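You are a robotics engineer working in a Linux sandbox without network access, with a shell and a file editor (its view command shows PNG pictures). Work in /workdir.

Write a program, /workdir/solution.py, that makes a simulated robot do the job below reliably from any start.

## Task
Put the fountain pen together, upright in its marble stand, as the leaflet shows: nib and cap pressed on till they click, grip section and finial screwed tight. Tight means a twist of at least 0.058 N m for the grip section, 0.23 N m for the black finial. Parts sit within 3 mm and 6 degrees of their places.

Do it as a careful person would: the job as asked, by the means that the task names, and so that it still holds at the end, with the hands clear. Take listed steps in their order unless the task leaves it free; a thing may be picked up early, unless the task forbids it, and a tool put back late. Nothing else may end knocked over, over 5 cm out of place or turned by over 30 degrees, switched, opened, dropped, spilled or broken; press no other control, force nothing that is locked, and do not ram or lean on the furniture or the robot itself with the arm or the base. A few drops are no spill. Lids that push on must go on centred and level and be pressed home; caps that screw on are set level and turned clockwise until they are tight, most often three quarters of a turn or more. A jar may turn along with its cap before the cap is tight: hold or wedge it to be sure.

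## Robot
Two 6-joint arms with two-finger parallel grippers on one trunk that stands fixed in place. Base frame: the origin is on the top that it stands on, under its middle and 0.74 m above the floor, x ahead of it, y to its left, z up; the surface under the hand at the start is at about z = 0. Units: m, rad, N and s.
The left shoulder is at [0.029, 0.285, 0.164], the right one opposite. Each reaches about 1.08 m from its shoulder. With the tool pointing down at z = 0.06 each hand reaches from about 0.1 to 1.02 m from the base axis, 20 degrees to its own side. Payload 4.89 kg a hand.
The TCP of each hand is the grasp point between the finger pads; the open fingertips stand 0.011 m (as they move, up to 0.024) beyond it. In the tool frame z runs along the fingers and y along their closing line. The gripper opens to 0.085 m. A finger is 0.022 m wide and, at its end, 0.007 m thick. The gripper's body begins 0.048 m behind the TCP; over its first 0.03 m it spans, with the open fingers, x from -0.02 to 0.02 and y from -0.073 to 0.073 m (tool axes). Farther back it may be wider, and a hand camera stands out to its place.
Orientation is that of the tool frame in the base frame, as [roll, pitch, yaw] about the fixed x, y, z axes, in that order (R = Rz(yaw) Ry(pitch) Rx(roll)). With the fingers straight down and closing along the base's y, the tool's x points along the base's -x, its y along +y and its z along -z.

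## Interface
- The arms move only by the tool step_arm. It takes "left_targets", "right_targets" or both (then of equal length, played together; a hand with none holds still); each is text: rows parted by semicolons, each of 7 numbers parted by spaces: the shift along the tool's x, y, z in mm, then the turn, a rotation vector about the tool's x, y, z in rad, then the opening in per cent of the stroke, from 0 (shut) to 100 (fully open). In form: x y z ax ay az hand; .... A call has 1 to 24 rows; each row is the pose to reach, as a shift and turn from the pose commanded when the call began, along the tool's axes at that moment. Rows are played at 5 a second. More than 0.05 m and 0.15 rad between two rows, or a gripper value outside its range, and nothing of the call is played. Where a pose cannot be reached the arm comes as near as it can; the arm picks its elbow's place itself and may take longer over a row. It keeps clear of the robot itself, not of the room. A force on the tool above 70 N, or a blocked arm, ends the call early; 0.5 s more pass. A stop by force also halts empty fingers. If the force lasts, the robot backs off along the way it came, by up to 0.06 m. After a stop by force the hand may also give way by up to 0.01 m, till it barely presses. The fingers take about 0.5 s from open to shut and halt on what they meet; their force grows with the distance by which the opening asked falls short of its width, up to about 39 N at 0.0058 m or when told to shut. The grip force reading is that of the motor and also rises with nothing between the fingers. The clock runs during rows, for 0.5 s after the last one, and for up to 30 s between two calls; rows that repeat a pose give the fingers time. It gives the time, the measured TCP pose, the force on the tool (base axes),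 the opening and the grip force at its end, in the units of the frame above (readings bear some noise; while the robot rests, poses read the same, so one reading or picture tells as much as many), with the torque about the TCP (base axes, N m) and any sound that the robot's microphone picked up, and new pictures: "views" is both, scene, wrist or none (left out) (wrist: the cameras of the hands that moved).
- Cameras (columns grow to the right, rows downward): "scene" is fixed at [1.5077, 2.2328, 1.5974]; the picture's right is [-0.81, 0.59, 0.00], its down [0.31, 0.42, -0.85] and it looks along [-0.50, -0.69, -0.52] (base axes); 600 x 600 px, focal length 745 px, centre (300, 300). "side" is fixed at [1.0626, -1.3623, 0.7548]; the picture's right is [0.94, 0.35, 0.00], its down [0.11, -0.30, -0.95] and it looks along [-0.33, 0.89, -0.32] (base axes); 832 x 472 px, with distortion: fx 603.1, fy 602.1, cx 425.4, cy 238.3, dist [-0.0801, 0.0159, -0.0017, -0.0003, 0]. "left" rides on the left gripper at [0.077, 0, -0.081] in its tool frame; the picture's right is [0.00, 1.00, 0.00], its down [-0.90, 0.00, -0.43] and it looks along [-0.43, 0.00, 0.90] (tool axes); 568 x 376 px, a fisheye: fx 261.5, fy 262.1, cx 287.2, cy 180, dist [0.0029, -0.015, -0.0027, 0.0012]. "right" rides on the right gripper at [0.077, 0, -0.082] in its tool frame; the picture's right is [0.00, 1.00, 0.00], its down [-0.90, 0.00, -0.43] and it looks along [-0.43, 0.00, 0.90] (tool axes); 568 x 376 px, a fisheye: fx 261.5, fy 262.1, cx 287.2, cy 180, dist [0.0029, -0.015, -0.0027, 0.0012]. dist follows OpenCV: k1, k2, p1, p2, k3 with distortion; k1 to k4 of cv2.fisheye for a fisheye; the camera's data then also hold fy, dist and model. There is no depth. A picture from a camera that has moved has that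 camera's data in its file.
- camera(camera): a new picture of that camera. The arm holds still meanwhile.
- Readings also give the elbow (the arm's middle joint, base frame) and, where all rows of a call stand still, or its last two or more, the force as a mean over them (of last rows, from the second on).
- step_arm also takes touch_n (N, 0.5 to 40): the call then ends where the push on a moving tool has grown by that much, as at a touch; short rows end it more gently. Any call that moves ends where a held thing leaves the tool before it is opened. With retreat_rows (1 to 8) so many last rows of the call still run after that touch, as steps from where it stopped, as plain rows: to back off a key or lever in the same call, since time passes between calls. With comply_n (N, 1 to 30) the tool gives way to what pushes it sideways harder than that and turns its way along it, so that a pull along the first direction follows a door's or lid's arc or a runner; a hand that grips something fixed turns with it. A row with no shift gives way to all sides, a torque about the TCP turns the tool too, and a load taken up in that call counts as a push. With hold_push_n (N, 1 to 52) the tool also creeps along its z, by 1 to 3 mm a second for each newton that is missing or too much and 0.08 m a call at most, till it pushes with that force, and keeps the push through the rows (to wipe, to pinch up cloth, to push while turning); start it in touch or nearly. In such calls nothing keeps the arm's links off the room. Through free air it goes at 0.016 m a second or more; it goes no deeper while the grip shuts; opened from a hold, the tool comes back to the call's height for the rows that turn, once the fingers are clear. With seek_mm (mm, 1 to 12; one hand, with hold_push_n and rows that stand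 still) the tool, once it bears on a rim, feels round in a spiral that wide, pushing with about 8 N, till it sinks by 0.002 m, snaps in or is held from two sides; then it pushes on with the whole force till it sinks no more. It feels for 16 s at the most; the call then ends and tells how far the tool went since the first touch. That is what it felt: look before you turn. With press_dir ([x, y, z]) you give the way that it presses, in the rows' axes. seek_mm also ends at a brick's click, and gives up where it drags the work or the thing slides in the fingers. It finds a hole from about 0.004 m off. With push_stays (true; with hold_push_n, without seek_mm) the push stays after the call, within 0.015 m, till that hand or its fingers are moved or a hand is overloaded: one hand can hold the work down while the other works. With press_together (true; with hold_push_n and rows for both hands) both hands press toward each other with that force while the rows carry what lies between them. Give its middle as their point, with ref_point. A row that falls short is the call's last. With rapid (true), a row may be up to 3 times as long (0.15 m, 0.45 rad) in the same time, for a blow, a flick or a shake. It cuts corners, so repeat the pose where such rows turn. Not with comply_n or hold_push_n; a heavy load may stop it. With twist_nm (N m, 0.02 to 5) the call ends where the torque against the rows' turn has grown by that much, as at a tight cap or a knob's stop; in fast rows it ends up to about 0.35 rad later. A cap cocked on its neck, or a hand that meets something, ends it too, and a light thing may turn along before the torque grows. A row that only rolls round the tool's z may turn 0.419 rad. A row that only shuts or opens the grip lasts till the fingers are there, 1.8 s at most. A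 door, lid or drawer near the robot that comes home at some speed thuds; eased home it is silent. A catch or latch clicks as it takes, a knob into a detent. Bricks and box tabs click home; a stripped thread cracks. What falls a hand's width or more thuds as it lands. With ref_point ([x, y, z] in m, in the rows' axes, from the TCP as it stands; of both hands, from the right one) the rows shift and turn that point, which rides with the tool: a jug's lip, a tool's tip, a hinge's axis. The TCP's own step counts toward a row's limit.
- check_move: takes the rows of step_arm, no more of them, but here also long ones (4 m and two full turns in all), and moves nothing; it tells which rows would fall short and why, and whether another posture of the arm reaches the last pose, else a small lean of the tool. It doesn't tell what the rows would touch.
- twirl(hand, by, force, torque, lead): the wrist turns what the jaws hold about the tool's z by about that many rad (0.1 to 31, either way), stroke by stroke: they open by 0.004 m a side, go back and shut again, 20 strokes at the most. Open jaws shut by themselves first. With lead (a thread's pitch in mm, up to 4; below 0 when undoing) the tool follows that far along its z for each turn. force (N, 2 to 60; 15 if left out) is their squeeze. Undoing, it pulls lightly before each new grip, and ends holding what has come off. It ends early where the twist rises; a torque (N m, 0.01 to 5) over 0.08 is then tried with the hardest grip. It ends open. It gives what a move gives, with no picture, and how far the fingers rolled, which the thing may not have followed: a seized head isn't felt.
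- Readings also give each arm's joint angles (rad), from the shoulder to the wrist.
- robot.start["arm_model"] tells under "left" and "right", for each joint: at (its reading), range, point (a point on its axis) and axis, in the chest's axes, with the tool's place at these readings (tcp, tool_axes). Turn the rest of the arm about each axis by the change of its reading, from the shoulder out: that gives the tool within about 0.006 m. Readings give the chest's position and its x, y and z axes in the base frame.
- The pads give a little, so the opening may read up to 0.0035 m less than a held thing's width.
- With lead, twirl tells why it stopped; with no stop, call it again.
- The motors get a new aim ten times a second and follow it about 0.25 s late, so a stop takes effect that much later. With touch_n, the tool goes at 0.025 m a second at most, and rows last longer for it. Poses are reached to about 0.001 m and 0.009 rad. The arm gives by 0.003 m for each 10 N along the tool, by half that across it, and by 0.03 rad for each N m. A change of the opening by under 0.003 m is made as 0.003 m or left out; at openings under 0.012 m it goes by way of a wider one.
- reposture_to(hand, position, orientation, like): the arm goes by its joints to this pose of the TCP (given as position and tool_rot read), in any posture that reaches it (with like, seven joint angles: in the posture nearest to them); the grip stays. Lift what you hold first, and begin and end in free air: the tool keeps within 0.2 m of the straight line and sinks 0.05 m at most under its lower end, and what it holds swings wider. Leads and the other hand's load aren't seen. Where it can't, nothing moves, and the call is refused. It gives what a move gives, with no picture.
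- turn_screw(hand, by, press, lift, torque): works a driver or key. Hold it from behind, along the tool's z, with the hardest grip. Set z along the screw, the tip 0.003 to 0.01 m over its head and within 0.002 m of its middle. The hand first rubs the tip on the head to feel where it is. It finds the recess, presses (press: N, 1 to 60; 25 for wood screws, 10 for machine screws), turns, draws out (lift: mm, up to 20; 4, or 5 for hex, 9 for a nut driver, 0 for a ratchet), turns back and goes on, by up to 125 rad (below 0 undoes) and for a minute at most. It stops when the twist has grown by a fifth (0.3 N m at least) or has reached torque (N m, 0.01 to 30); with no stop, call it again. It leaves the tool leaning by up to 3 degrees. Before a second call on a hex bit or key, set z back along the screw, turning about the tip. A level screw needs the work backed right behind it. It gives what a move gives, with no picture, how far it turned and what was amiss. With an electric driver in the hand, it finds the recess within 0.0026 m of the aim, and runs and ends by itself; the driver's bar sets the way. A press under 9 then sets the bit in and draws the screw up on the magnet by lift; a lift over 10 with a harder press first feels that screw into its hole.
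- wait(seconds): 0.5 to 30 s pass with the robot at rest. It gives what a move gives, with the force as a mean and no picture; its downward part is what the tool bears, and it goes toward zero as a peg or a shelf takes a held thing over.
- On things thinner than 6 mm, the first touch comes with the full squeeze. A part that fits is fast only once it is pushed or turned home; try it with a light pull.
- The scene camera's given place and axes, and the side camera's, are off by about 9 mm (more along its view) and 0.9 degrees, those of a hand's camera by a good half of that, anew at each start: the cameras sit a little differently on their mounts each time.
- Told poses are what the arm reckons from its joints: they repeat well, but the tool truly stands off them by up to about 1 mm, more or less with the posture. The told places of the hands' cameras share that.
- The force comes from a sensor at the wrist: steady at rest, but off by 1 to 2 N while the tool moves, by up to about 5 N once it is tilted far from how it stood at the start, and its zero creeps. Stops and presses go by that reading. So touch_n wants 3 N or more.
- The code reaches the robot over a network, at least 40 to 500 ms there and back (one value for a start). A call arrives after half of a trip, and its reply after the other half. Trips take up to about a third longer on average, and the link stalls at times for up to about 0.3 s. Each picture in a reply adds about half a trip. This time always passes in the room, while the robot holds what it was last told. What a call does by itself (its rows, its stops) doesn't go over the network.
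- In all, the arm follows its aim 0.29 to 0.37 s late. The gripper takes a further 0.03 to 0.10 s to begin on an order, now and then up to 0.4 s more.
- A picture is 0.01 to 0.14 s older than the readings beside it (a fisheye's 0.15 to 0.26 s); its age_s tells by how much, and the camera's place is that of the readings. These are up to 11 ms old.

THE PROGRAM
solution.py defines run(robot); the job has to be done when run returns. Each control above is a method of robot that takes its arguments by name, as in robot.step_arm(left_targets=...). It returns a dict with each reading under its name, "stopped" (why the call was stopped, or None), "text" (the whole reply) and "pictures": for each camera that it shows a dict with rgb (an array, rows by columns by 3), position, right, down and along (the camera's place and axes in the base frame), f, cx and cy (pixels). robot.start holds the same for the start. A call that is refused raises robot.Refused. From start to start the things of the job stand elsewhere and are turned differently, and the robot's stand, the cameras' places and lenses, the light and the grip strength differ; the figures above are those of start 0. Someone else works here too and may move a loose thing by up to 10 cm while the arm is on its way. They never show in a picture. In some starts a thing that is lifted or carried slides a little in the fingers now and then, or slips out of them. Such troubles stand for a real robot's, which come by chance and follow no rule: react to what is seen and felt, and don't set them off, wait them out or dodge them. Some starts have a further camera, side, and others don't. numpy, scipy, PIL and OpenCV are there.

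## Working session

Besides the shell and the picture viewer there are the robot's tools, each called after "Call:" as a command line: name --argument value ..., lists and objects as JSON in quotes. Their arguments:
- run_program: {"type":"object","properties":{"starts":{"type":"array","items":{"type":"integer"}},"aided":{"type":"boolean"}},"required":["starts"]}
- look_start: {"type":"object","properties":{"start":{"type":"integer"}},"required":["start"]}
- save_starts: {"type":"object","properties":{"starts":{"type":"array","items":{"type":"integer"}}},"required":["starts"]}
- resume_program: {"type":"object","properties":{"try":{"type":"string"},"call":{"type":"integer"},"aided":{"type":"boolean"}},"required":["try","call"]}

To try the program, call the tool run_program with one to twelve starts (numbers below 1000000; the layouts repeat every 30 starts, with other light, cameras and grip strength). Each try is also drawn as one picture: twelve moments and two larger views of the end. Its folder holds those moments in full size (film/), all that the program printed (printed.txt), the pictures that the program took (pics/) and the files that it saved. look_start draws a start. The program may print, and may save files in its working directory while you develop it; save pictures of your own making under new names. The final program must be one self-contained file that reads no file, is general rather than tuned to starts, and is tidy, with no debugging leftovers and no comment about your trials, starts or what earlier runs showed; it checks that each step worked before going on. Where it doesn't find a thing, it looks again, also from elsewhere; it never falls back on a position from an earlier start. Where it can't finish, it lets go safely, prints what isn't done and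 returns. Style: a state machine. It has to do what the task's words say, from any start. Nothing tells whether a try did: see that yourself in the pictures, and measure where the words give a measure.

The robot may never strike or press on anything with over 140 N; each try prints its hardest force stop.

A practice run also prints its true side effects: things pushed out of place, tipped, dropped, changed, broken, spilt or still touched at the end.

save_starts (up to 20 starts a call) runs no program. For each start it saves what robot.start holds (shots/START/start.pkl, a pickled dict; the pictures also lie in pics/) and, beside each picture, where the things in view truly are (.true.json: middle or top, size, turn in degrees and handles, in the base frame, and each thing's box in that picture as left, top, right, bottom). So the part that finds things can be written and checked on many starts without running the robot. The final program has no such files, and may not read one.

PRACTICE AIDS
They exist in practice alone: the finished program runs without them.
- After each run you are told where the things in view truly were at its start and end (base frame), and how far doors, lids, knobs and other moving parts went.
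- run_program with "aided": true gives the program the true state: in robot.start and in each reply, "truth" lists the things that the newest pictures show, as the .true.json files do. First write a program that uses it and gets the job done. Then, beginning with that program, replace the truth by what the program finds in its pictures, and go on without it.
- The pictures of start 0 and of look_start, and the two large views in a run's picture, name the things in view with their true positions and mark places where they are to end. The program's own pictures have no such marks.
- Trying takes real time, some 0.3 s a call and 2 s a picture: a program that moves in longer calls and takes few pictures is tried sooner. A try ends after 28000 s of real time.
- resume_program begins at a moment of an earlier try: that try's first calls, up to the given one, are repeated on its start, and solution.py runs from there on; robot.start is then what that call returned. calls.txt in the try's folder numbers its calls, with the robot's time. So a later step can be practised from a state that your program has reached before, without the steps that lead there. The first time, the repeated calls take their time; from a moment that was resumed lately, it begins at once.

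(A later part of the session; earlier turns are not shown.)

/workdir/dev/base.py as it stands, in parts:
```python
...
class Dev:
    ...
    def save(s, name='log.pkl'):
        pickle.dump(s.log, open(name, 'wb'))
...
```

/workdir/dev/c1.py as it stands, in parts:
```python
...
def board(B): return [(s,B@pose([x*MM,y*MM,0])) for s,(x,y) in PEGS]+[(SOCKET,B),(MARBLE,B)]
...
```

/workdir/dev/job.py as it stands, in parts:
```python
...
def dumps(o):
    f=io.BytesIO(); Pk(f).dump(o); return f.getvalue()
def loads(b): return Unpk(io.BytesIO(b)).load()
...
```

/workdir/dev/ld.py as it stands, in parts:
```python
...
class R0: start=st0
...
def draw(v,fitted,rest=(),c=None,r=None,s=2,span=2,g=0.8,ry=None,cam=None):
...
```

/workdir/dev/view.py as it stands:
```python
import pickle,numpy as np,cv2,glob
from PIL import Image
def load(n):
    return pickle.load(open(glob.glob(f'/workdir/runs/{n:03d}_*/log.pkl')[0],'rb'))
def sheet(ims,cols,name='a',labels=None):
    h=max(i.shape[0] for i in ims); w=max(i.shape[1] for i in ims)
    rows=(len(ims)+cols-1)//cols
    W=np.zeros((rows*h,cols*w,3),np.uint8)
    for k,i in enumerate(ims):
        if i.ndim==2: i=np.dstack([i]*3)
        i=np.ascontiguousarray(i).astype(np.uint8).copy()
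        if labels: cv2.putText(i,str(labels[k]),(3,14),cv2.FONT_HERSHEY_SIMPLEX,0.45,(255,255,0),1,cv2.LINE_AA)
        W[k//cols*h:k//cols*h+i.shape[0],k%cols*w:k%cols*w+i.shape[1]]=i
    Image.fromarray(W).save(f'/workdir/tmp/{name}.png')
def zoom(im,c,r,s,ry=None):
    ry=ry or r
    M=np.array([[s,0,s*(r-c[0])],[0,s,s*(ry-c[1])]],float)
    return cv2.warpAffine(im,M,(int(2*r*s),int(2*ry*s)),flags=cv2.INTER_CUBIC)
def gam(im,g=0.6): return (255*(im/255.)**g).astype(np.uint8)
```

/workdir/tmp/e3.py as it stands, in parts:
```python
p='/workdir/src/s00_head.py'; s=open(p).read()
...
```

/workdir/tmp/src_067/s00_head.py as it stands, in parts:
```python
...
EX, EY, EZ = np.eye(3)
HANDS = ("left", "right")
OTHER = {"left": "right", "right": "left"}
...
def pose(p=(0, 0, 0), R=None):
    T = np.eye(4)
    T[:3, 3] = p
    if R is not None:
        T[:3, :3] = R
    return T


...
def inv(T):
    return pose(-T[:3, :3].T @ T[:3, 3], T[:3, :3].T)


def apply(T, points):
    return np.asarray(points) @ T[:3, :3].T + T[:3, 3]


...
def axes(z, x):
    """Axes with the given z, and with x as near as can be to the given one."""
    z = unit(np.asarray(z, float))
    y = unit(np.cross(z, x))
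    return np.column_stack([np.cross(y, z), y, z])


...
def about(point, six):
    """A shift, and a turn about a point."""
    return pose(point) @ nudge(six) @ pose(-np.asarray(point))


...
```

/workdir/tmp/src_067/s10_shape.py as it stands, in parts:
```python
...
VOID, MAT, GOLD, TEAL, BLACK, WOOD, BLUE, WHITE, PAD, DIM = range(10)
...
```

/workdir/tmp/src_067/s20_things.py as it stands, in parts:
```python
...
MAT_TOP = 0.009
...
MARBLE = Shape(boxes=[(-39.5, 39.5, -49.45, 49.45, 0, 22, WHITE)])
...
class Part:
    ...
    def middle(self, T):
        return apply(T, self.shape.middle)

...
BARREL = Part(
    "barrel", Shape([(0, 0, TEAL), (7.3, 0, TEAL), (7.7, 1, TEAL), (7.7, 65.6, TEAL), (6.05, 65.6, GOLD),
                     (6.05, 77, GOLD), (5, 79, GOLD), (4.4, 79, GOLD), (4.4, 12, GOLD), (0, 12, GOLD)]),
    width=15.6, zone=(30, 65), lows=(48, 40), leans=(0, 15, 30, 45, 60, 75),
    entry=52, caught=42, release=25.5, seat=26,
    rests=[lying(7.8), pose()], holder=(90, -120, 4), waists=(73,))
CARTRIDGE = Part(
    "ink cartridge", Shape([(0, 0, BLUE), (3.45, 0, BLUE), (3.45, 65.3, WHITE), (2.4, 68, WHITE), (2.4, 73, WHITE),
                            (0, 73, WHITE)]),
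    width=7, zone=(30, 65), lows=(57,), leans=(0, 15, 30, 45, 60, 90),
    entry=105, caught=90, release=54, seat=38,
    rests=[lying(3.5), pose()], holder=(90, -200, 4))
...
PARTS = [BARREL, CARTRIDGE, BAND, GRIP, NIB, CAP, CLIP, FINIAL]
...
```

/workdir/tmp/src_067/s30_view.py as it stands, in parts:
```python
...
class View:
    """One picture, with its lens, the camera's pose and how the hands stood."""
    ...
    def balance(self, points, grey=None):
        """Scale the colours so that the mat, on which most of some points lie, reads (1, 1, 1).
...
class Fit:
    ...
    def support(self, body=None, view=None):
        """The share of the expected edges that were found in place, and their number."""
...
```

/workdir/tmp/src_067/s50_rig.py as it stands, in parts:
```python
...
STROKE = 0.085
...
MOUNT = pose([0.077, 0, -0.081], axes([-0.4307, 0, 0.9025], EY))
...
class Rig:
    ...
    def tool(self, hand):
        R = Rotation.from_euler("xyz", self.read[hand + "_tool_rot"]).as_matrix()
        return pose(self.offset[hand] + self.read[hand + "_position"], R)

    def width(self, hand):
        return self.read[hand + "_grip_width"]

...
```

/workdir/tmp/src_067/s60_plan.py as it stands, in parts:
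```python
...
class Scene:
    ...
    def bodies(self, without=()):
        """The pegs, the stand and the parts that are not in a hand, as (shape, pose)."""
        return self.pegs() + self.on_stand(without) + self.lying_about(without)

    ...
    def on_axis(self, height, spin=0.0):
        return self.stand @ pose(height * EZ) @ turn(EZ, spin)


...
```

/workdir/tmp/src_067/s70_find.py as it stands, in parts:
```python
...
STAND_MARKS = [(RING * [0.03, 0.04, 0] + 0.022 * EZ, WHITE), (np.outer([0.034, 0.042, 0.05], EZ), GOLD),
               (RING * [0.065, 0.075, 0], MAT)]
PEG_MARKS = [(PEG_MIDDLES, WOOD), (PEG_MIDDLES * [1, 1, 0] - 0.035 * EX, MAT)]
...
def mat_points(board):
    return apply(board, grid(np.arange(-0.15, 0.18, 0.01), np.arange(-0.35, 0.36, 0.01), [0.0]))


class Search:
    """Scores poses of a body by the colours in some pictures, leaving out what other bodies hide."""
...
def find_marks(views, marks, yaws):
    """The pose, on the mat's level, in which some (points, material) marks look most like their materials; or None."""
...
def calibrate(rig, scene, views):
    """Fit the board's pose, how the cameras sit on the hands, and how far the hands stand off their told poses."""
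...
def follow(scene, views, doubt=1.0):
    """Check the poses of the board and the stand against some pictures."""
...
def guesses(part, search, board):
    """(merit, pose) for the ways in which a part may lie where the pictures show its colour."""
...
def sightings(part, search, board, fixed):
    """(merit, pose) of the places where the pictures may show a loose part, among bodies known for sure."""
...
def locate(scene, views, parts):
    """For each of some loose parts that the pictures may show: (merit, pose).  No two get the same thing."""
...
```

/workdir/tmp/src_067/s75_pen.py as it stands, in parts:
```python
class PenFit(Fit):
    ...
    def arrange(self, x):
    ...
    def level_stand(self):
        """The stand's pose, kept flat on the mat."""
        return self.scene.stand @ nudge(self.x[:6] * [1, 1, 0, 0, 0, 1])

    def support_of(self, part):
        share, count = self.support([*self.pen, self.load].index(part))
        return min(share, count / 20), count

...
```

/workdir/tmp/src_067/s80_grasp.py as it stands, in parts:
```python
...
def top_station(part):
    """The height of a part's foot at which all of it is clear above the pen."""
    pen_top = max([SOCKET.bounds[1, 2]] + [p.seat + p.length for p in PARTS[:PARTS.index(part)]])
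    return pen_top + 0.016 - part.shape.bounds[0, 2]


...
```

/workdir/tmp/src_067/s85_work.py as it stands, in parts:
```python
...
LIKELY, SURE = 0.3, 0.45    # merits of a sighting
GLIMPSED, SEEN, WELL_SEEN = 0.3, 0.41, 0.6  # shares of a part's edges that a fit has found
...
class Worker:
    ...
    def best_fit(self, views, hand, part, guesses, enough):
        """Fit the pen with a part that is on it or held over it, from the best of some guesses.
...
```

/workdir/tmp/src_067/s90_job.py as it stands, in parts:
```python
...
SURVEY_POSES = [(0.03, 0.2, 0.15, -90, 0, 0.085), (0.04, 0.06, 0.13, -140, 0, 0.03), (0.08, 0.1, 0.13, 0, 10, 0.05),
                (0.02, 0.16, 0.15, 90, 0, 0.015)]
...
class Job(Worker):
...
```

```bash
cd /workdir; cat src/s30_view.py; grep -n "def resting_places" -A32 src/s80_grasp.py; sed -n 1,75p src/s60_plan.py
```

```text
# ---------------------------------------------------------------------------
# Pictures of the hand cameras, and fitting shapes to their edges
# ---------------------------------------------------------------------------

FAR = 9.0
GLEAM = np.array([1.7, 1.5, 1.1])     # gold that mirrors a lamp
BLUR = 0.5      # by so many pixels a body may look too large or too small


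def likeness(image):
    """For each material, how much each pixel of a balanced picture looks like it."""
    r, g, b = cv2.GaussianBlur(image, (0, 0), 0.7).transpose(2, 0, 1) + 0.05
    light = (r + g + b) / 3
    maps = np.zeros((len(COLOURS), *light.shape), np.float32)
    maps[MAT] = ramp(np.abs(np.log(r / b)), 0.3, 0.15) * ramp(light, 0.45, 0.65) * ramp(light, 1.35, 1.15)
    streak = cv2.morphologyEx(np.minimum(b / g, 1), cv2.MORPH_BLACKHAT, np.ones((9, 9)))
    maps[GOLD] = np.maximum(ramp(b / g, 0.58, 0.38), ramp(streak, 0.12, 0.3)) * ramp(r / g, 0.85, 1.0)
    maps[WOOD] = ramp(r / b, 1.3, 1.7)
    maps[TEAL] = ramp(r / g, 0.78, 0.55) * ramp(b / g, 1.3, 1.1)
    maps[BLACK] = ramp(np.maximum(np.maximum(r, g), b), 0.68, 0.42) * (1 - maps[TEAL])
    maps[BLUE] = ramp(b / g, 1.2, 1.5)
    maps[WHITE] = ramp(light, 1.15, 1.35) * ramp(b / r, 0.55, 0.7)
    return maps


class View:
    """One picture, with its lens, the camera's pose and how the hands stood."""

    def __init__(self, picture, hand, tools, widths):
        self.hand, self.tools, self.widths = hand, tools, widths
        self.rgb = np.asarray(picture["rgb"], np.float32)
        self.focal = np.array([picture["f"], picture.get("fy", picture["f"])])
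        self.centre = np.array([picture["cx"], picture["cy"]])
        self.dist = np.asarray(picture["dist"], float)
        self.T = pose(picture["position"], axes(picture["along"], picture["right"]))
        self.image = self.maps = self.broad = None
        self.size = np.array(self.rgb.shape[1::-1])

    def bend(self, theta):
        s = theta * theta
        k = self.dist
        return theta * (1 + s * (k[0] + s * (k[1] + s * (k[2] + s * k[3]))))

    def pixel(self, local):
        r = np.hypot(local[..., 0], local[..., 1]) + 1e-12
        return self.centre + self.focal * local[..., :2] * (self.bend(np.arctan2(r, local[..., 2])) / r)[..., None]

    def project(self, points):
        return self.pixel(apply(inv(self.T), points))

    def rays(self, pixels):
        xy = (pixels - self.centre) / self.focal
        r = np.hypot(xy[..., 0], xy[..., 1]) + 1e-12
        table = np.linspace(0, 1.4, 400)
        theta = np.interp(r, self.bend(table), table)
        local = np.concatenate([xy * (np.sin(theta) / r)[..., None], np.cos(theta)[..., None]], -1)
        return local @ self.T[:3, :3].T

    def shows(self, pixels, border=4):
        """Which pixels lie inside the picture and its image circle."""
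        inside = ((pixels > border) & (pixels < self.size - 1 - border)).all(-1)
        return inside & (np.linalg.norm(pixels - self.centre, axis=-1) < 0.49 * self.size[0] - border)

    def balance(self, points, grey=None):
        """Scale the colours so that the mat, on which most of some points lie, reads (1, 1, 1).

        grey is the mat's colour in this camera's last picture; the new one is given back."""
        pixels = self.project(points)
        column, row = pixels[self.shows(pixels)].astype(int).T
        rgb = cv2.blur(self.rgb, (3, 3))[row, column] + 1
        rgb = rgb[rgb[:, 1] > 45]
        chroma = np.log(rgb / rgb[:, 1:2])
        if grey is None:
            blueness = chroma[:, 2] - chroma[:, 0]
            like = blueness > np.percentile(blueness, 85) - 0.1 if len(rgb) else blueness > 0
        else:
            like = np.abs(chroma - np.log(grey / grey[1])).max(1) < 0.07
        if like.sum() > 40:
            grey = np.exp(np.median(chroma[like], axis=0)) * np.percentile(rgb[like, 1], 60)
        self.develop(np.full(3, 128.0) if grey is None else grey)
        return grey

    def develop(self, grey):
        self.image = (self.rgb / grey).astype(np.float32)
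        self.maps = likeness(self.image)
        reach = 0.02 * self.focal[0] / max(self.T[2, 3], 0.1) / 4
        self.broad = np.array([cv2.GaussianBlur(cv2.resize(m, tuple(self.size // 4 + 1), interpolation=cv2.INTER_AREA),
                                                (0, 0), reach) for m in self.maps])

    def hands(self):
        return [(hand_shape(self.widths[hand]), self.tools[hand]) for hand in HANDS]

    def clear_depth(self, bodies):
        """For each pixel, how far the view is clear of some bodies; not at all, outside the picture."""
        coarse = np.dstack(np.meshgrid(np.arange(1.5, self.size[0], 4), np.arange(1.5, self.size[1], 4)))
        depth = trace(bodies, self.T[:3, 3], self.rays(coarse).reshape(-1, 3))[0].reshape(coarse.shape[:2])
        depth = np.where(self.shows(coarse), np.minimum(depth, FAR), 0)
        return cv2.erode(cv2.resize(depth, tuple(self.size), interpolation=cv2.INTER_NEAREST), np.ones((3, 3)))

    def sample(self, pixels):
        pixels = pixels.astype(np.float32)
        return cv2.remap(self.image, pixels[..., 0], pixels[..., 1], cv2.INTER_LINEAR,
                         borderMode=cv2.BORDER_REPLICATE)


def expected_edges(view, bodies, count):
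    """The edges that the first so many bodies should show among all of them."""
    eye = view.T[:3, 3]
    owner, local, world, tangent = [], [], [], []
    for index, (shape, T) in enumerate(bodies[:count]):
        gap = 2.5 * max(np.linalg.norm(apply(T, shape.middle) - eye), 0.04) / view.focal[0]
        points, tangents = shape.outline(apply(inv(T), eye), gap)
        owner.append(np.full(len(points), index))
        local.append(points)
        world.append(apply(T, points))
        tangent.append(tangents @ T[:3, :3].T)
    owner, local, world, tangent = (np.concatenate(a) for a in (owner, local, world, tangent))
    pixels = view.project(world)
    along = view.project(world + 1e-5 * tangent) - pixels
    normal = along[:, ::-1] * [1, -1] / (np.linalg.norm(along, axis=1, keepdims=True) + 1e-12)
    keep = view.shows(pixels)
    owner, local, world, pixels, normal = (a[keep] for a in (owner, local, world, pixels, normal))
    probes = pixels + np.array([-1.6, -0.08, 0.08, 1.6])[:, None, None] * normal
    depth, material, _ = (a.reshape(4, -1) for a in trace(bodies, eye, view.rays(probes).reshape(-1, 3)))
    in_front = np.abs(np.minimum(depth[1], depth[2]) - np.linalg.norm(world - eye, axis=1)) < 2.5 * MM
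    contrast = np.abs(COLOURS[material[1]] - COLOURS[material[2]]).max(1) > 0.3
    contrast |= (material[1:3] == VOID).any(0) & (material[1] != material[2])
    keep = in_front & contrast & (material != DIM).all(0) & (material[0] == material[1]) & (material[2] == material[3])
    flip = depth[1] > depth[2]
    normal = np.where(flip[:, None], -normal, normal)
    inner, outer = np.where(flip, material[[2, 1]], material[[1, 2]])
    return tuple(a[keep] for a in (owner, local, pixels, normal, inner, outer))


def falls(colours, a, b):
    """How steeply each row of colours goes over from a to b; not at all, where these are alike."""
    spread = 0.03 * np.eye(3) + 0.1 * (a[:, :, None] * a[:, None] + b[:, :, None] * b[:, None])
    weights = np.linalg.solve(spread, (a - b)[..., None])[..., 0]
    contrast = (weights * (a - b)).sum(1, keepdims=True)
    level = (colours * weights[:, None]).sum(2) * (contrast > 1) / (contrast + 1e-6)
    return (level[:, :-4] + level[:, 1:-3] - level[:, 3:-1] - level[:, 4:]) / 2


def seek_edges(view, pixels, normal, inner, outer, span):
    """How far along its normal each edge is really found, and how clearly (0: not at all)."""
    offsets = np.arange(-span - 2, span + 2.01, 0.5)
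    across = pixels[:, None] + offsets[:, None] * normal[:, None]
    beside = 0.7 * (normal[:, ::-1] * [1, -1])[:, None]
    colours = (view.sample(across) + view.sample(across + beside) + view.sample(across - beside)) / 3
    behind = np.where((outer == VOID)[:, None], colours[:, -4:].mean(1), COLOURS[outer])
    fall = falls(colours, COLOURS[inner], behind)
    gleams = (inner == GOLD) & ((colours[:, :len(offsets) // 2] > 0.85 * GLEAM).all(2).mean(1) > 0.3) & (outer != WHITE)
    fall = np.where(gleams[:, None], falls(colours, np.tile(GLEAM, (len(inner), 1)), behind), fall)
    offsets = offsets[2:-2]
    before, here, after = fall[:, :-2], fall[:, 1:-1], fall[:, 2:]
    merit = np.where((here >= before) & (here > after), here, 0) * np.exp(-0.5 * (offsets[1:-1] / (span + 1)) ** 2)
    column, row = np.moveaxis(np.clip(across + 0.5, 0, view.size - 1).astype(int), -1, 0)
    like = view.maps[inner[:, None], row, column]
    rows, best = np.arange(len(pixels)), (merit * (0.25 + np.maximum(like[:, :-6] - like[:, 6:], 0))).argmax(1)
    before, here, after = before[rows, best], here[rows, best], after[rows, best]
    found = offsets[1:-1][best] + 0.25 * (before - after) / np.minimum(before - 2 * here + after, -1e-6)
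    clear = (merit[rows, best] > 0.08) & view.shows(pixels + found[:, None] * normal, 2)
    return np.where(clear, found, 0), np.where(clear, np.minimum(here / 0.3, 1), 0)


class Fit:
    """Fits parameters so that the edges of a model lie on those in some pictures.

    model(x) gives for each view the camera's pose, the bodies to fit and those that are only
    in the way or behind.  x starts at zero; sigma is how far each entry is likely to be off.
    """

    def __init__(self, views, model, sigma, spans=(6, 4, 2.5, 2, 2)):
        self.views, self.model = views, model
        sigma = np.asarray(sigma, float)
        self.x = np.zeros(len(sigma))
        for span in spans:
            self.match(span)
            base = self.residuals(self.x)
            J = np.column_stack([(self.residuals(self.x + 1e-3 * s * e) - base) / 1e-3 for s, e in zip(sigma, np.eye(len(sigma)))]
                                + list(self.illusions()))
            prior, error = np.pad(self.x / sigma, (0, J.shape[1] - len(sigma))), base
            for scale in np.geomspace(span, 0.2 * span, 6):
                w = self.weight / (1 + (error / scale) ** 2) ** 2
                step = -np.linalg.solve(J.T @ (w[:, None] * J) + np.eye(len(prior)), J.T @ (w * base) + prior)
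                error = base + J @ step
            self.x = self.x + step[:len(sigma)] * sigma
        self.agrees = np.exp(-(error / 0.9) ** 2) * (self.weight > 0)

    def match(self, span):
        self.edges, weight = [], []
        for view, (camera, fitted, rest) in zip(self.views, self.model(self.x)):
            kept, view.T = view.T, camera
            owner, local, pixels, normal, inner, outer = expected_edges(view, fitted + rest, len(fitted))
            found = clear = np.zeros(0)
            if len(owner):
                found, clear = seek_edges(view, pixels, normal, inner, outer, span)
            view.T = kept
            self.edges.append((owner, local, pixels + found[:, None] * normal, normal))
            weight.append(clear * np.where(outer == VOID, 0.5, 1.0))
        self.weight = np.concatenate(weight)
        self.owner = np.concatenate([edges[0] for edges in self.edges])
        self.seen_by = np.concatenate([np.full(len(e[0]), i) for i, e in enumerate(self.edges)])

    def illusions(self):
        """How the residuals change where a body looks thicker or larger in one picture than it is."""
        pixels, normal = (np.vstack([edges[i] for edges in self.edges]) for i in (2, 3))
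        outline = 100 * self.seen_by + self.owner
        for own in outline == np.unique(outline)[:, None]:
            outward = pixels - pixels[own].mean(0)
            yield BLUR * own
            yield BLUR * own * (outward * normal).sum(1) / np.sqrt((outward[own] ** 2).sum(1).mean() + 1)

    def residuals(self, x):
        out = []
        for view, (camera, fitted, _), (owner, local, target, normal) in zip(self.views, self.model(x), self.edges):
            T = (inv(camera) @ np.array([T for _, T in fitted]))[owner]
            pixels = view.pixel((T[:, :3, :3] @ local[..., None])[..., 0] + T[:, :3, 3])
            out.append(((pixels - target) * normal).sum(1))
        return np.concatenate(out)

    def support(self, body=None, view=None):
        """The share of the expected edges that were found in place, and their number."""
        chosen = np.ones(len(self.owner), bool)
        if body is not None:
            chosen &= self.owner == body
        if view is not None:
            chosen &= self.seen_by == view
        found = self.agrees[chosen].sum()
        return found / max(chosen.sum(), 1), found
247:    def resting_places(self, hand, part, hold, lay, rooms):
248-        """Poses in which a hand can lay down a part: the way it lay, for a direct grasp to follow; or else anyhow."""
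249-        scene = self.scene
250-        space = self.mover.space(hand, part.width + GAPE, [part])
251-        things = Solids.of(scene.bodies([part]))
252-        tiers = [(levelled(part, lay), 2.4), (levelled(part, lay), 0.0), *[(rest, 0.0) for rest in part.rests]]
253-        for way, least in tiers + [(aimed(0, 0) @ hold, None)]:
254-            for (x, y), yaw in itertools.product(SPOTS, sorted(range(-180, 180, 30), key=abs)):
255-                P = turn(EZ, yaw) @ way
256-                P = grounded(part, shifted(P, apply(scene.board, [x, y, 0]) - part.middle(P)), scene.board)
257-                tool = P @ inv(hold)
258-                if (things.room(placed(P, part.balls)) > 0.02 and space.room(shifted(tool, 0.006 * EZ)) > 0.002
259-                        and space.room(shifted(tool, 0.04 * EZ), backed(tool, HOVER)) > 0.006
260-                        and (least is None or any(grasp.merit > least for grasp in itertools.islice(self.direct(part, P, rooms), 3)))):
261-                    yield P
262-
263-    def lookouts(self, hand, marks, bodies, other, dips, distances, liking):
264-        """Poses from which a hand's camera sees some marks past some bodies, best first.
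265-
266-        other: balls of the other arm; liking: how good a direction of view is."""
267-        space, target = self.mover.space(hand, STROKE, other=other, blanket=BLANKET), marks.mean(0)
268-        eyes = []
269-        for azimuth, dip, distance in grid(np.arange(0, 360, 15), dips, distances):
270-            along = heading(azimuth) * np.cos(np.radians(dip)) - EZ * np.sin(np.radians(dip))
271-            eye = target - distance * along
272-            beyond = trace(bodies, eye, unit(marks - eye))[0] - np.linalg.norm(marks - eye, axis=1)
273-            seen = np.mean(np.where(beyond > 0.1, 1.0, 0.7) * (beyond > 0))
274-            eyes.append((seen ** 2 * liking(along) / (distance + 0.1), eye, along))
275-        for _, eye, along in sorted(eyes, key=lambda item: -item[0]):
276-            best, most = None, 0.005
277-            for pitch, roll in itertools.product((-5, -20, 8), (180, 0, 120, -120, 60, -60, 90, -90)):
278-                T = pose(eye, axes(along, np.cross(along, EZ))) @ turn(EZ, roll) @ turn(EX, pitch) @ inv(MOUNT)
279-                if most < 0.012 and (room := space.room(T)) > most:


# ---------------------------------------------------------------------------
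# What is where, and ways for the arms among it
# ---------------------------------------------------------------------------

class Scene:
    """Where things are believed to be.

    site: the board's first pose, from which the surroundings are reckoned;
    loose: the poses of parts that lie about; pen: those of parts on the stand, in its frame;
    held: for a hand, its part and that part's pose in the tool; keeper: the hand that keeps the pen from
    turning; untouched: the parts that may still stand in their holders, even where the pictures leave that in doubt."""

    def __init__(self):
        self.site = self.board = self.stand = self.keeper = None
        self.loose, self.pen, self.held = {}, {}, {}
        self.untouched = {part for part in PARTS if part.holder is not None}

    def move_board(self, board):
        carried = board @ inv(self.board)
        self.board, self.stand = board, carried @ self.stand
        self.loose.update({part: carried @ T for part, T in self.loose.items()})

    def pegs(self):
        return [(shape, self.board @ T) for shape, T in PEGS]

    def on_stand(self, without=()):
        return [(shape, self.stand @ T) for shape, T in STAND + [(p.shape, T) for p, T in self.pen.items() if p not in without]]

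    def lying_about(self, without=()):
        return [(part.shape, T) for part, T in self.loose.items() if part not in without]

    def bodies(self, without=()):
        """The pegs, the stand and the parts that are not in a hand, as (shape, pose)."""
        return self.pegs() + self.on_stand(without) + self.lying_about(without)

    def solids(self, without=(), blanket=0.0):
        """With a blanket, the mat counts as so much higher, for what may lie on it unseen."""
        doubtful = [(part.shape, self.board @ part.holder) for part in PARTS if part in self.untouched and part not in without]
        boxes = [(self.site @ T, half, margin) for T, half, margin in SURROUNDINGS]
        return Solids.of(self.bodies(without) + doubtful, boxes + [(self.board @ MAT_BOX[0], MAT_BOX[1], blanket)])

    def pen_top(self):
        return max(T[2, 3] + part.length for part, T in self.pen.items())

    def on_axis(self, height, spin=0.0):
        return self.stand @ pose(height * EZ) @ turn(EZ, spin)


class Space:
    """The room that one arm has at an opening, with a load (part, pose in the tool) or without."""

    def __init__(self, rig, hand, solids, width, load=None, other=None):
        self.arm, self.solids, self.other = rig.arms[hand], solids, other
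        self.gripper = hand_balls(width)
        if load is not None:
            self.gripper = np.vstack([placed(load[1], load[0].balls), self.gripper])

    def cover(self, q):
        """Balls that cover the links and the gripper, and both as the robot keeps them from its other arm."""
        T, chain = self.arm.forward(q)
        links, gripper = link_balls(chain), placed(T, self.gripper)
        kept = np.vstack([links, gripper])
        kept[FOREARM, 3] += 0.01
        return links, gripper, kept

    def room_at(self, q):
        links, gripper, kept = self.cover(q)
        return min(self.solids.room(np.vstack([links, gripper])), room_between(gripper, links[LONG_LINKS]) - 0.025,
                   self.arm.ahead(q) - 0.16, room_between(kept, self.other) - 0.004)

    def room(self, *poses):
        """The least room at some poses; it is -1 where one is out of reach."""
        joints = [self.arm.joints(T) for T in poses]
```

```bash
cd /workdir; ls runs/067_start197/pics | grep png | head -60 | tr '\n' ' '; echo; cat tmp/v1.py; sed -n 1,40p src/s10_shape.py; grep -n "COLOURS" src/s10_shape.py src/s00_head.py
```

```text
000_left.png 000_right.png 000_scene.png 000_side.png 002_left.png 005_right.png 009_left.png 011_left.png 014_left.png 016_left.png 021_right.png 023_right.png 026_right.png 028_right.png 032_right.png 036_right.png 039_right.png 050_left.png 051_right.png 055_left.png 056_right.png 067_left.png 068_right.png 075_right.png 077_right.png 084_left.png 094_left.png 095_right.png 098_left.png 099_right.png 110_right.png 114_right.png 118_right.png 121_right.png 124_right.png 127_right.png 131_right.png 134_right.png 136_right.png 140_right.png 143_right.png 145_right.png 148_right.png 150_right.png 152_right.png 157_right.png 160_right.png 164_right.png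 167_right.png 171_left.png 175_right.png 180_left.png 184_right.png 188_right.png 190_right.png 192_right.png 194_right.png 198_right.png 200_right.png 204_left.png 
import sys,json,numpy as np,cv2
from PIL import Image
run=sys.argv[1]; names=sys.argv[2].split(); 
import glob
def proj(j,p):
    R=np.array([j['right'],j['down'],j['along']]); l=R@(np.array(p)-j['position']); r=np.hypot(*l[:2]); th=np.arctan2(r,l[2])
    return np.array([j['cx'],j['cy']])+np.array([j['f'],j['fy']])*l[:2]*th/r, np.linalg.norm(l)
c=[float(x) for x in sys.argv[3].split()]
out=[]
for n in names:
    f=glob.glob(f'/workdir/runs/{run}/pics/{n}_*.png')[0]; j=json.load(open(f[:-3]+'json')); im=np.array(Image.open(f).convert('RGB'))
    p,d=proj(j,c); r=float(sys.argv[4])*261/d; s=150/r
    M=np.array([[s,0,150-s*p[0]],[0,s,150-s*p[1]]]); z=cv2.warpAffine(im,M,(300,300),flags=cv2.INTER_CUBIC)
    az=np.degrees(np.arctan2(j['position'][1]-c[1],j['position'][0]-c[0]))
    cv2.putText(z,'%s az%.0f d%.0f'%(n,az,d*1e3),(3,14),0,0.5,(255,0,0),1); out.append(z)
while len(out)%5: out.append(out[0]*0)
Image.fromarray(np.vstack([np.hstack(out[i:i+5]) for i in range(0,len(out),5)])).save('/workdir/tmp/o.png')


# ---------------------------------------------------------------------------
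# Shapes: turned profiles and boxes, each face with its material
# ---------------------------------------------------------------------------

VOID, MAT, GOLD, TEAL, BLACK, WOOD, BLUE, WHITE, PAD, DIM = range(10)
# Colours relative to the mat's.  Nothing is assumed about VOID; DIM faces give no edges.
COLOURS = np.array([[1, 1, 1], [1, 1, 1], [1.4, 1.0, 0.2], [0.15, 0.85, 0.7], [0.2, 0.18, 0.18],
                    [1.5, 1.05, 0.62], [0.2, 0.2, 0.7], [1.7, 1.5, 1.3], [0.2, 0.17, 0.15], [1, 1, 1]])
BOX_EDGES = [(axis, np.roll([0, a, b], axis)) for axis in range(3) for a in (-1, 1) for b in (-1, 1)]


class Shape:
    """profile: (radius, height, material up to the next point) about z.
    boxes: (x0, x1, y0, y1, z0, z1, material).  All in millimetres.
    extras: further (shape, pose) pairs; these poses may also squash.
    shell: only the half of the profile toward x is there, and it is dark inside."""

    def __init__(self, profile=(), boxes=(), extras=(), shell=False):
        self.shell = shell
        profile = np.array(profile, float).reshape(-1, 3)
        boxes = np.array(boxes, float).reshape(-1, 7)
        self.rz = profile[:, :2] * MM
        self.ring_material = profile[:-1, 2].astype(int)
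        self.low = np.minimum(boxes[:, 0:6:2], boxes[:, 1:6:2]) * MM
        self.high = np.maximum(boxes[:, 0:6:2], boxes[:, 1:6:2]) * MM
        self.box_material = boxes[:, 6].astype(int)
        self.extras = [(shape, T, np.linalg.inv(T)) for shape, T in extras]
        r, z = self.rz.T
        corners = np.vstack([np.c_[r, r, z], np.c_[-r, -r, z], self.low, self.high]
                            + [apply(T, shape.bounds) for shape, T in extras])
        self.bounds = np.array([corners.min(0), corners.max(0)])
        self.middle = self.bounds.mean(0)
        self.reach = np.linalg.norm(self.bounds[1] - self.middle)

    def drums(self):
        """(middle height, radius, half height) of drums that cover what is turned."""
        drums = [((z0 + z1) / 2, max(r0, r1), (z1 - z0) / 2) for (r0, z0), (r1, z1) in zip(self.rz, self.rz[1:]) if z1 > z0]
        return drums + [drum for shape, _, _ in self.extras for drum in shape.drums()]
src/s10_shape.py:9:COLOURS = np.array([[1, 1, 1], [1, 1, 1], [1.4, 1.0, 0.2], [0.15, 0.85, 0.7], [0.2, 0.18, 0.18],
```

```bash
cd /workdir/dev; cat > rp.py <<'E'
"""offline replay of an unlogged run's pictures"""
exec(open('/workdir/dev/ld.py').read())
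import json
def pic(run,n):
    f=glob.glob(f'/workdir/runs/{run}/pics/{n:03d}_[lr]*.png')[0]; j=json.load(open(f[:-3]+'json')); j['rgb']=np.array(Image.open(f).convert('RGB'))
    return j,('left' if 'left' in f else 'right')
def camT(j): return pose(j['position'],axes(j['along'],j['right']))
class Replay:
    def __init__(s,run):
        s.run=run; s.j=Job(R0); s.rig,s.scene=s.j.rig,s.j.scene
        s.told={}
        for h in HANDS:
            d=json.load(open(f'/workdir/runs/{run}/pics/000_{h}.json')); C=camT(d); s.told[h]=pose([0.077,0,-0.081 if h=='left' else -0.0815],MOUNT[:3,:3])
        s.at=dict(s.j.mover.PARKED); s.w={h:STROKE for h in HANDS}
    def place(s,n,w=None):
        j,h=pic(s.run,n); s.at[h]=camT(j)@inv(s.told[h]); 
        if w is not None: s.w[h]=w
        T=s.at[h]; s.rig.read[h+'_position']=T[:3,3]; s.rig.read[h+'_tool_rot']=Rotation.from_matrix(T[:3,:3]).as_euler('xyz'); s.rig.read[h+'_grip_width']=s.w[h]
        return j,h
    def park(s,h):
        T=s.j.mover.PARKED[h]; s.rig.read[h+'_position']=T[:3,3]; s.rig.read[h+'_tool_rot']=Rotation.from_matrix(T[:3,:3]).as_euler('xyz')
    def view(s,n,w=None,pts=None):
        j,h=s.place(n,w); rig=s.rig
        v=View(j,h,{k:rig.tool(k) for k in HANDS},{k:rig.width(k) for k in HANDS}); v.T=v.tools[h]@rig.mount[h]
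        rig.grey[h]=v.balance(mat_points(s.scene.board) if pts is None else pts,rig.grey[h]); v.n=n; return v
    def survey(s,first,rest):
        sc=s.scene; V=[s.view(n,STROKE,mat_points(pose([0.5,0,MAT_TOP]))) for n in first]
        sc.site=sc.board=sc.stand=find_marks(V,STAND_MARKS+PEG_MARKS[:1],[0])
        for i,n in enumerate(rest):
            s.park(OTHER[pic(s.run,n)[1]]); V.append(s.view(n,SURVEY_POSES[i%4][-1]))
        f=calibrate(s.rig,sc,V); print('cal',f.support(),sc.board[:2,3],s.rig.offset)
        sc.loose={p:T for p,(m,T) in locate(sc,V,PARTS).items() if m>LIKELY}
        print({p.name:T[:3,3].round(3) for p,T in sc.loose.items()})
E
cat > ../tmp/r197.py <<'E'
exec(open('/workdir/dev/rp.py').read())
r=Replay('067_start197'); r.survey([2,5],[9,11,14,16,21,23,26,28])
pickle.dump(dumps(dict(scene=r.scene.__dict__,rig={k:getattr(r.rig,k) for k in('offset','mount','grey')})),open('/workdir/tmp/r197.pkl','wb'))
E
cd /workdir/dev; time python ../tmp/r197.py; cat ../runs/067_start197/pics/000_left.json ../runs/067_start197/pics/000_right.json
```

```text
cal (np.float64(0.8272433873409137), np.float64(2614.9163473846284)) [ 0.455  -0.0998] {'left': array([-0.0003, -0.0006, -0.0003]), 'right': array([0.0003, 0.0006, 0.0003])}
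{'black finial': array([0.494, 0.086, 0.009]), 'grip section': array([ 0.366, -0.21 ,  0.016]), 'gold band': array([ 0.445, -0.219,  0.021]), 'cap': array([0.604, 0.153, 0.018]), 'barrel': array([ 0.544, -0.219,  0.013]), 'ink cartridge': array([ 0.545, -0.3  ,  0.013]), 'gold nib': array([ 0.393, -0.23 ,  0.014]), 'pocket clip': array([0.456, 0.162, 0.019])}
{"position": [0.4706, 0.1233, 0.3921], "right": [-0.0004, 1.0, -0.0022], "down": [0.902, 0.0013, 0.4316], "along": [0.4316, -0.0017, -0.902], "f": 261.5, "cx": 287.2, "cy": 180.0, "fy": 262.1, "dist": [0.0029, -0.015, -0.0027, 0.0012], "model": "fisheye", "age_s": 0.254}{"position": [0.2084, -0.2633, 0.3448], "right": [-0.0006, 1.0, -0.0008], "down": [0.9027, 0.0008, 0.4302], "along": [0.4302, -0.0004, -0.9027], "f": 261.5, "cx": 287.2, "cy": 180.0, "fy": 262.1, "dist": [0.0029, -0.015, -0.0027, 0.0012], "model": "fisheye", "age_s": 0.245}
real	0m17.885s
user	0m18.429s
sys	0m0.767s
```

```bash
cd /workdir/dev; cat > ../tmp/r2.py <<'E'
exec(open('/workdir/dev/rp.py').read())
r=Replay('067_start197'); d=loads(pickle.load(open('/workdir/tmp/r197.pkl','rb'))); r.scene.__dict__.update(d['scene']); r.rig.__dict__.update(d['rig'])
sc=r.scene; del sc.loose[BARREL]; sc.pen[BARREL]=pose(BARREL.seat*EZ); del sc.loose[CARTRIDGE]
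r.park('left')
V=[r.view(110,STROKE),r.view(114,STROKE)]
follow(sc,V)
fixed=sc.bodies(without=[CARTRIDGE]); S=Search(V,[b for b in fixed if b[0] is not MARBLE])
G=guesses(CARTRIDGE,S,sc.board)
for m,T in G[:8]: print('%.2f'%m,T[:3,3].round(3),T[:3,2].round(2))
U=[(m,T) for m,T in G if T[2,2]>0.9]; print(len(U))
for m,T in U[:5]: print('up %.2f'%m,T[:3,3].round(3))
for m,T in sightings(CARTRIDGE,S,sc.board,fixed): print('s %.2f'%m,T[:3,3].round(3),T[:3,2].round(2))
im=np.hstack([v.rgb.astype(np.uint8) for v in V]); im2=np.hstack([np.dstack([v.maps[BLUE],v.maps[BLACK],v.maps[WHITE]])*255 for v in V]).astype(np.uint8)
Image.fromarray(np.vstack([im,im2])).save('/workdir/tmp/o.png')
E
python ../tmp/r2.py
```

```text
0.78 [ 0.527 -0.104  0.009] [0. 0. 1.]
0.77 [ 0.523 -0.104  0.009] [0. 0. 1.]
0.76 [ 0.521 -0.104  0.009] [0. 0. 1.]
0.76 [ 0.526 -0.102  0.009] [0. 0. 1.]
0.75 [ 0.519 -0.104  0.009] [0. 0. 1.]
0.75 [ 0.524 -0.102  0.009] [0. 0. 1.]
0.74 [ 0.522 -0.102  0.009] [0. 0. 1.]
0.74 [ 0.527 -0.099  0.009] [0. 0. 1.]
300
up 0.78 [ 0.527 -0.104  0.009]
up 0.77 [ 0.523 -0.104  0.009]
up 0.76 [ 0.521 -0.104  0.009]
up 0.76 [ 0.526 -0.102  0.009]
up 0.75 [ 0.519 -0.104  0.009]
s 0.00 [ 0.545 -0.3    0.013] [0. 0. 1.]
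s 0.06 [ 0.489 -0.05   0.009] [-0.    0.13  0.99]
s 0.01 [ 0.496 -0.045  0.009] [0. 0. 1.]
s 0.00 [ 0.527 -0.047  0.009] [ 0.01 -0.01  1.  ]
s 0.00 [ 0.504 -0.045  0.009] [-0.  0.  1.]
s 0.00 [ 0.527 -0.054  0.009] [ 0.02 -0.    1.  ]
s 0.00 [ 0.528 -0.086  0.009] [ 0.   -0.04  1.  ]
s 0.00 [ 0.527 -0.097  0.009] [0.01 0.01 1.  ]
s 0.00 [ 0.527 -0.104  0.009] [-0.    0.01  1.  ]
s 0.00 [ 0.511 -0.087  0.009] [ 0. -0.  1.]
s 0.00 [ 0.542 -0.129  0.009] [-0.04 -0.01  1.  ]
s 0.00 [ 0.519 -0.104  0.009] [0. 0. 1.]
s 0.00 [ 0.489 -0.054  0.009] [0. 0. 1.]
s 0.00 [ 0.519 -0.089  0.009] [0. 0. 1.]
s 0.00 [ 0.488 -0.062  0.009] [ 0.01 -0.    1.  ]
s 0.00 [ 0.534 -0.047  0.009] [0. 0. 1.]
s 0.00 [ 0.534 -0.054  0.009] [0. 0. 1.]
```

View /workdir/tmp/o.png

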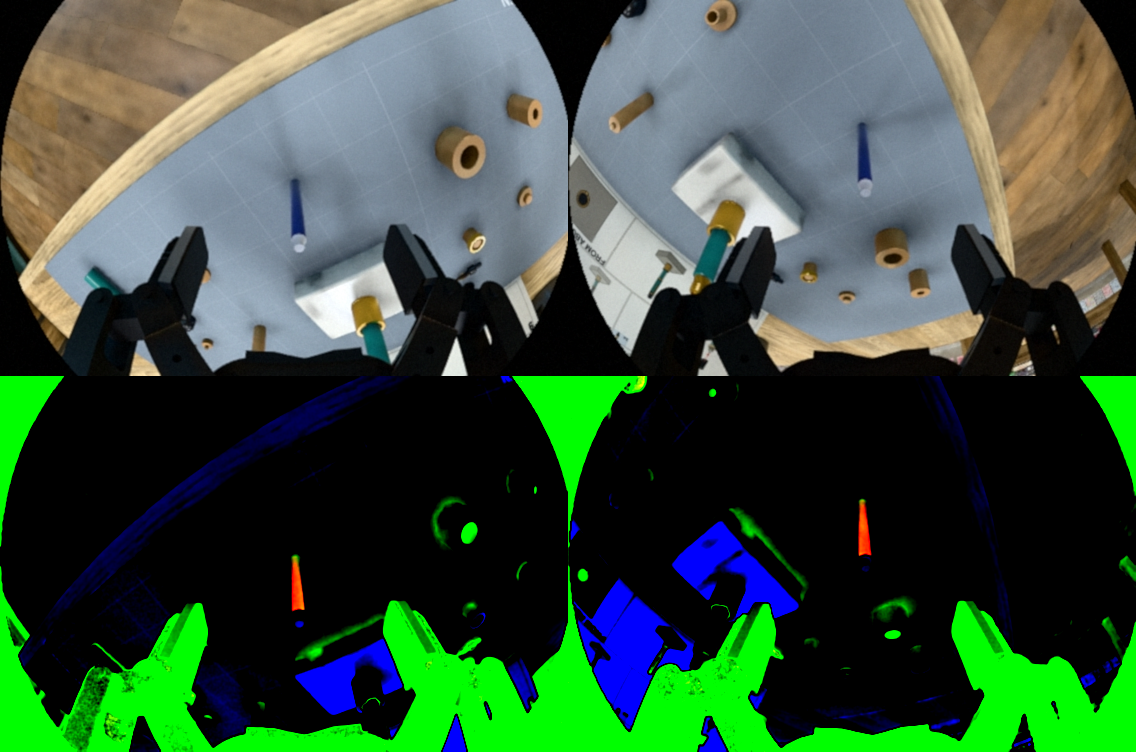

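```bash
cd /workdir/dev; grep -n "def top_station" -A3 ../src/*.py; cat > ../tmp/r3.py <<'E'
exec(open('/workdir/dev/rp.py').read())
r=Replay('067_start197'); d=loads(pickle.load(open('/workdir/tmp/r197.pkl','rb'))); r.scene.__dict__.update(d['scene']); r.rig.__dict__.update(d['rig'])
sc=r.scene; del sc.loose[BARREL]; sc.pen[BARREL]=pose(BARREL.seat*EZ); del sc.loose[CARTRIDGE]
part=CARTRIDGE; hand='left'; ims=[]
for k,(a,b) in enumerate([(94,95),(98,99)]):
    r.place(a,0.006); r.place(b,STROKE); V=[r.view(a),r.view(b)]
    if k==0: sc.held[hand]=part,inv(r.rig.tool(hand))@sc.on_axis(top_station(part))
    hold=sc.held[hand][1]; middle=apply(hold,part.zone.mean()*EZ)
    slides=[np.zeros(6)]+[sign*np.r_[way] for sign in(1,-1) for way in((0,0,0.006,0,0,0),(0.006,0,0,0,0,0),(0,0,0,0,0.3,0))]
    f=r.j.best_fit(V,hand,part,[about(middle,six)@hold for six in slides],WELL_SEEN)
    print(f.support_of(part),f.support(),[np.round(f.support(1,i),2) for i in(0,1)],[(f.owner[f.seen_by==i]==1).sum() for i in (0,1)],(inv(f.axis)@f.tool@f.hold)[:3,3],hold[:3,3])
    sc.held[hand]=part,f.hold; sc.stand=f.level_stand()
    for v,(cam,fitted,rest) in zip(V,f.arrange(f.x)):
        ims.append(draw(v,fitted[1:2],fitted[:1]+fitted[2:]+rest,c=part.middle(f.tool@f.hold),r=90,s=2.5,cam=cam))
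Image.fromarray(np.vstack([np.hstack(ims[:2]),np.hstack(ims[2:])])).save('/workdir/tmp/o.png')
E
python ../tmp/r3.py
```

```text
../src/s80_grasp.py:82:def top_station(part):
../src/s80_grasp.py-83-    """The height of a part's foot at which all of it is clear above the pen."""
../src/s80_grasp.py-84-    pen_top = max([SOCKET.bounds[1, 2]] + [p.seat + p.length for p in PARTS[:PARTS.index(part)]])
../src/s80_grasp.py-85-    return pen_top + 0.016 - part.shape.bounds[0, 2]
(np.float64(0.6823218405424601), np.float64(82.56094270563767)) (np.float64(0.7415148168812371), np.float64(454.5485827481983)) [array([ 0.47, 26.55]), array([ 0.86, 56.01])] [np.int64(56), np.int64(65)] [-0.0005 -0.0028  0.124 ] [ 0.0178 -0.0001  0.0795]
(np.float64(0.6351980079230988), np.float64(64.15499880023297)) (np.float64(0.7026530469909864), np.float64(421.59182819459187)) [array([ 0.61, 23.06]), array([ 0.65, 41.09])] [np.int64(38), np.int64(63)] [-0.0005  0.0012  0.1182] [0.0135 0.0004 0.0778]
```

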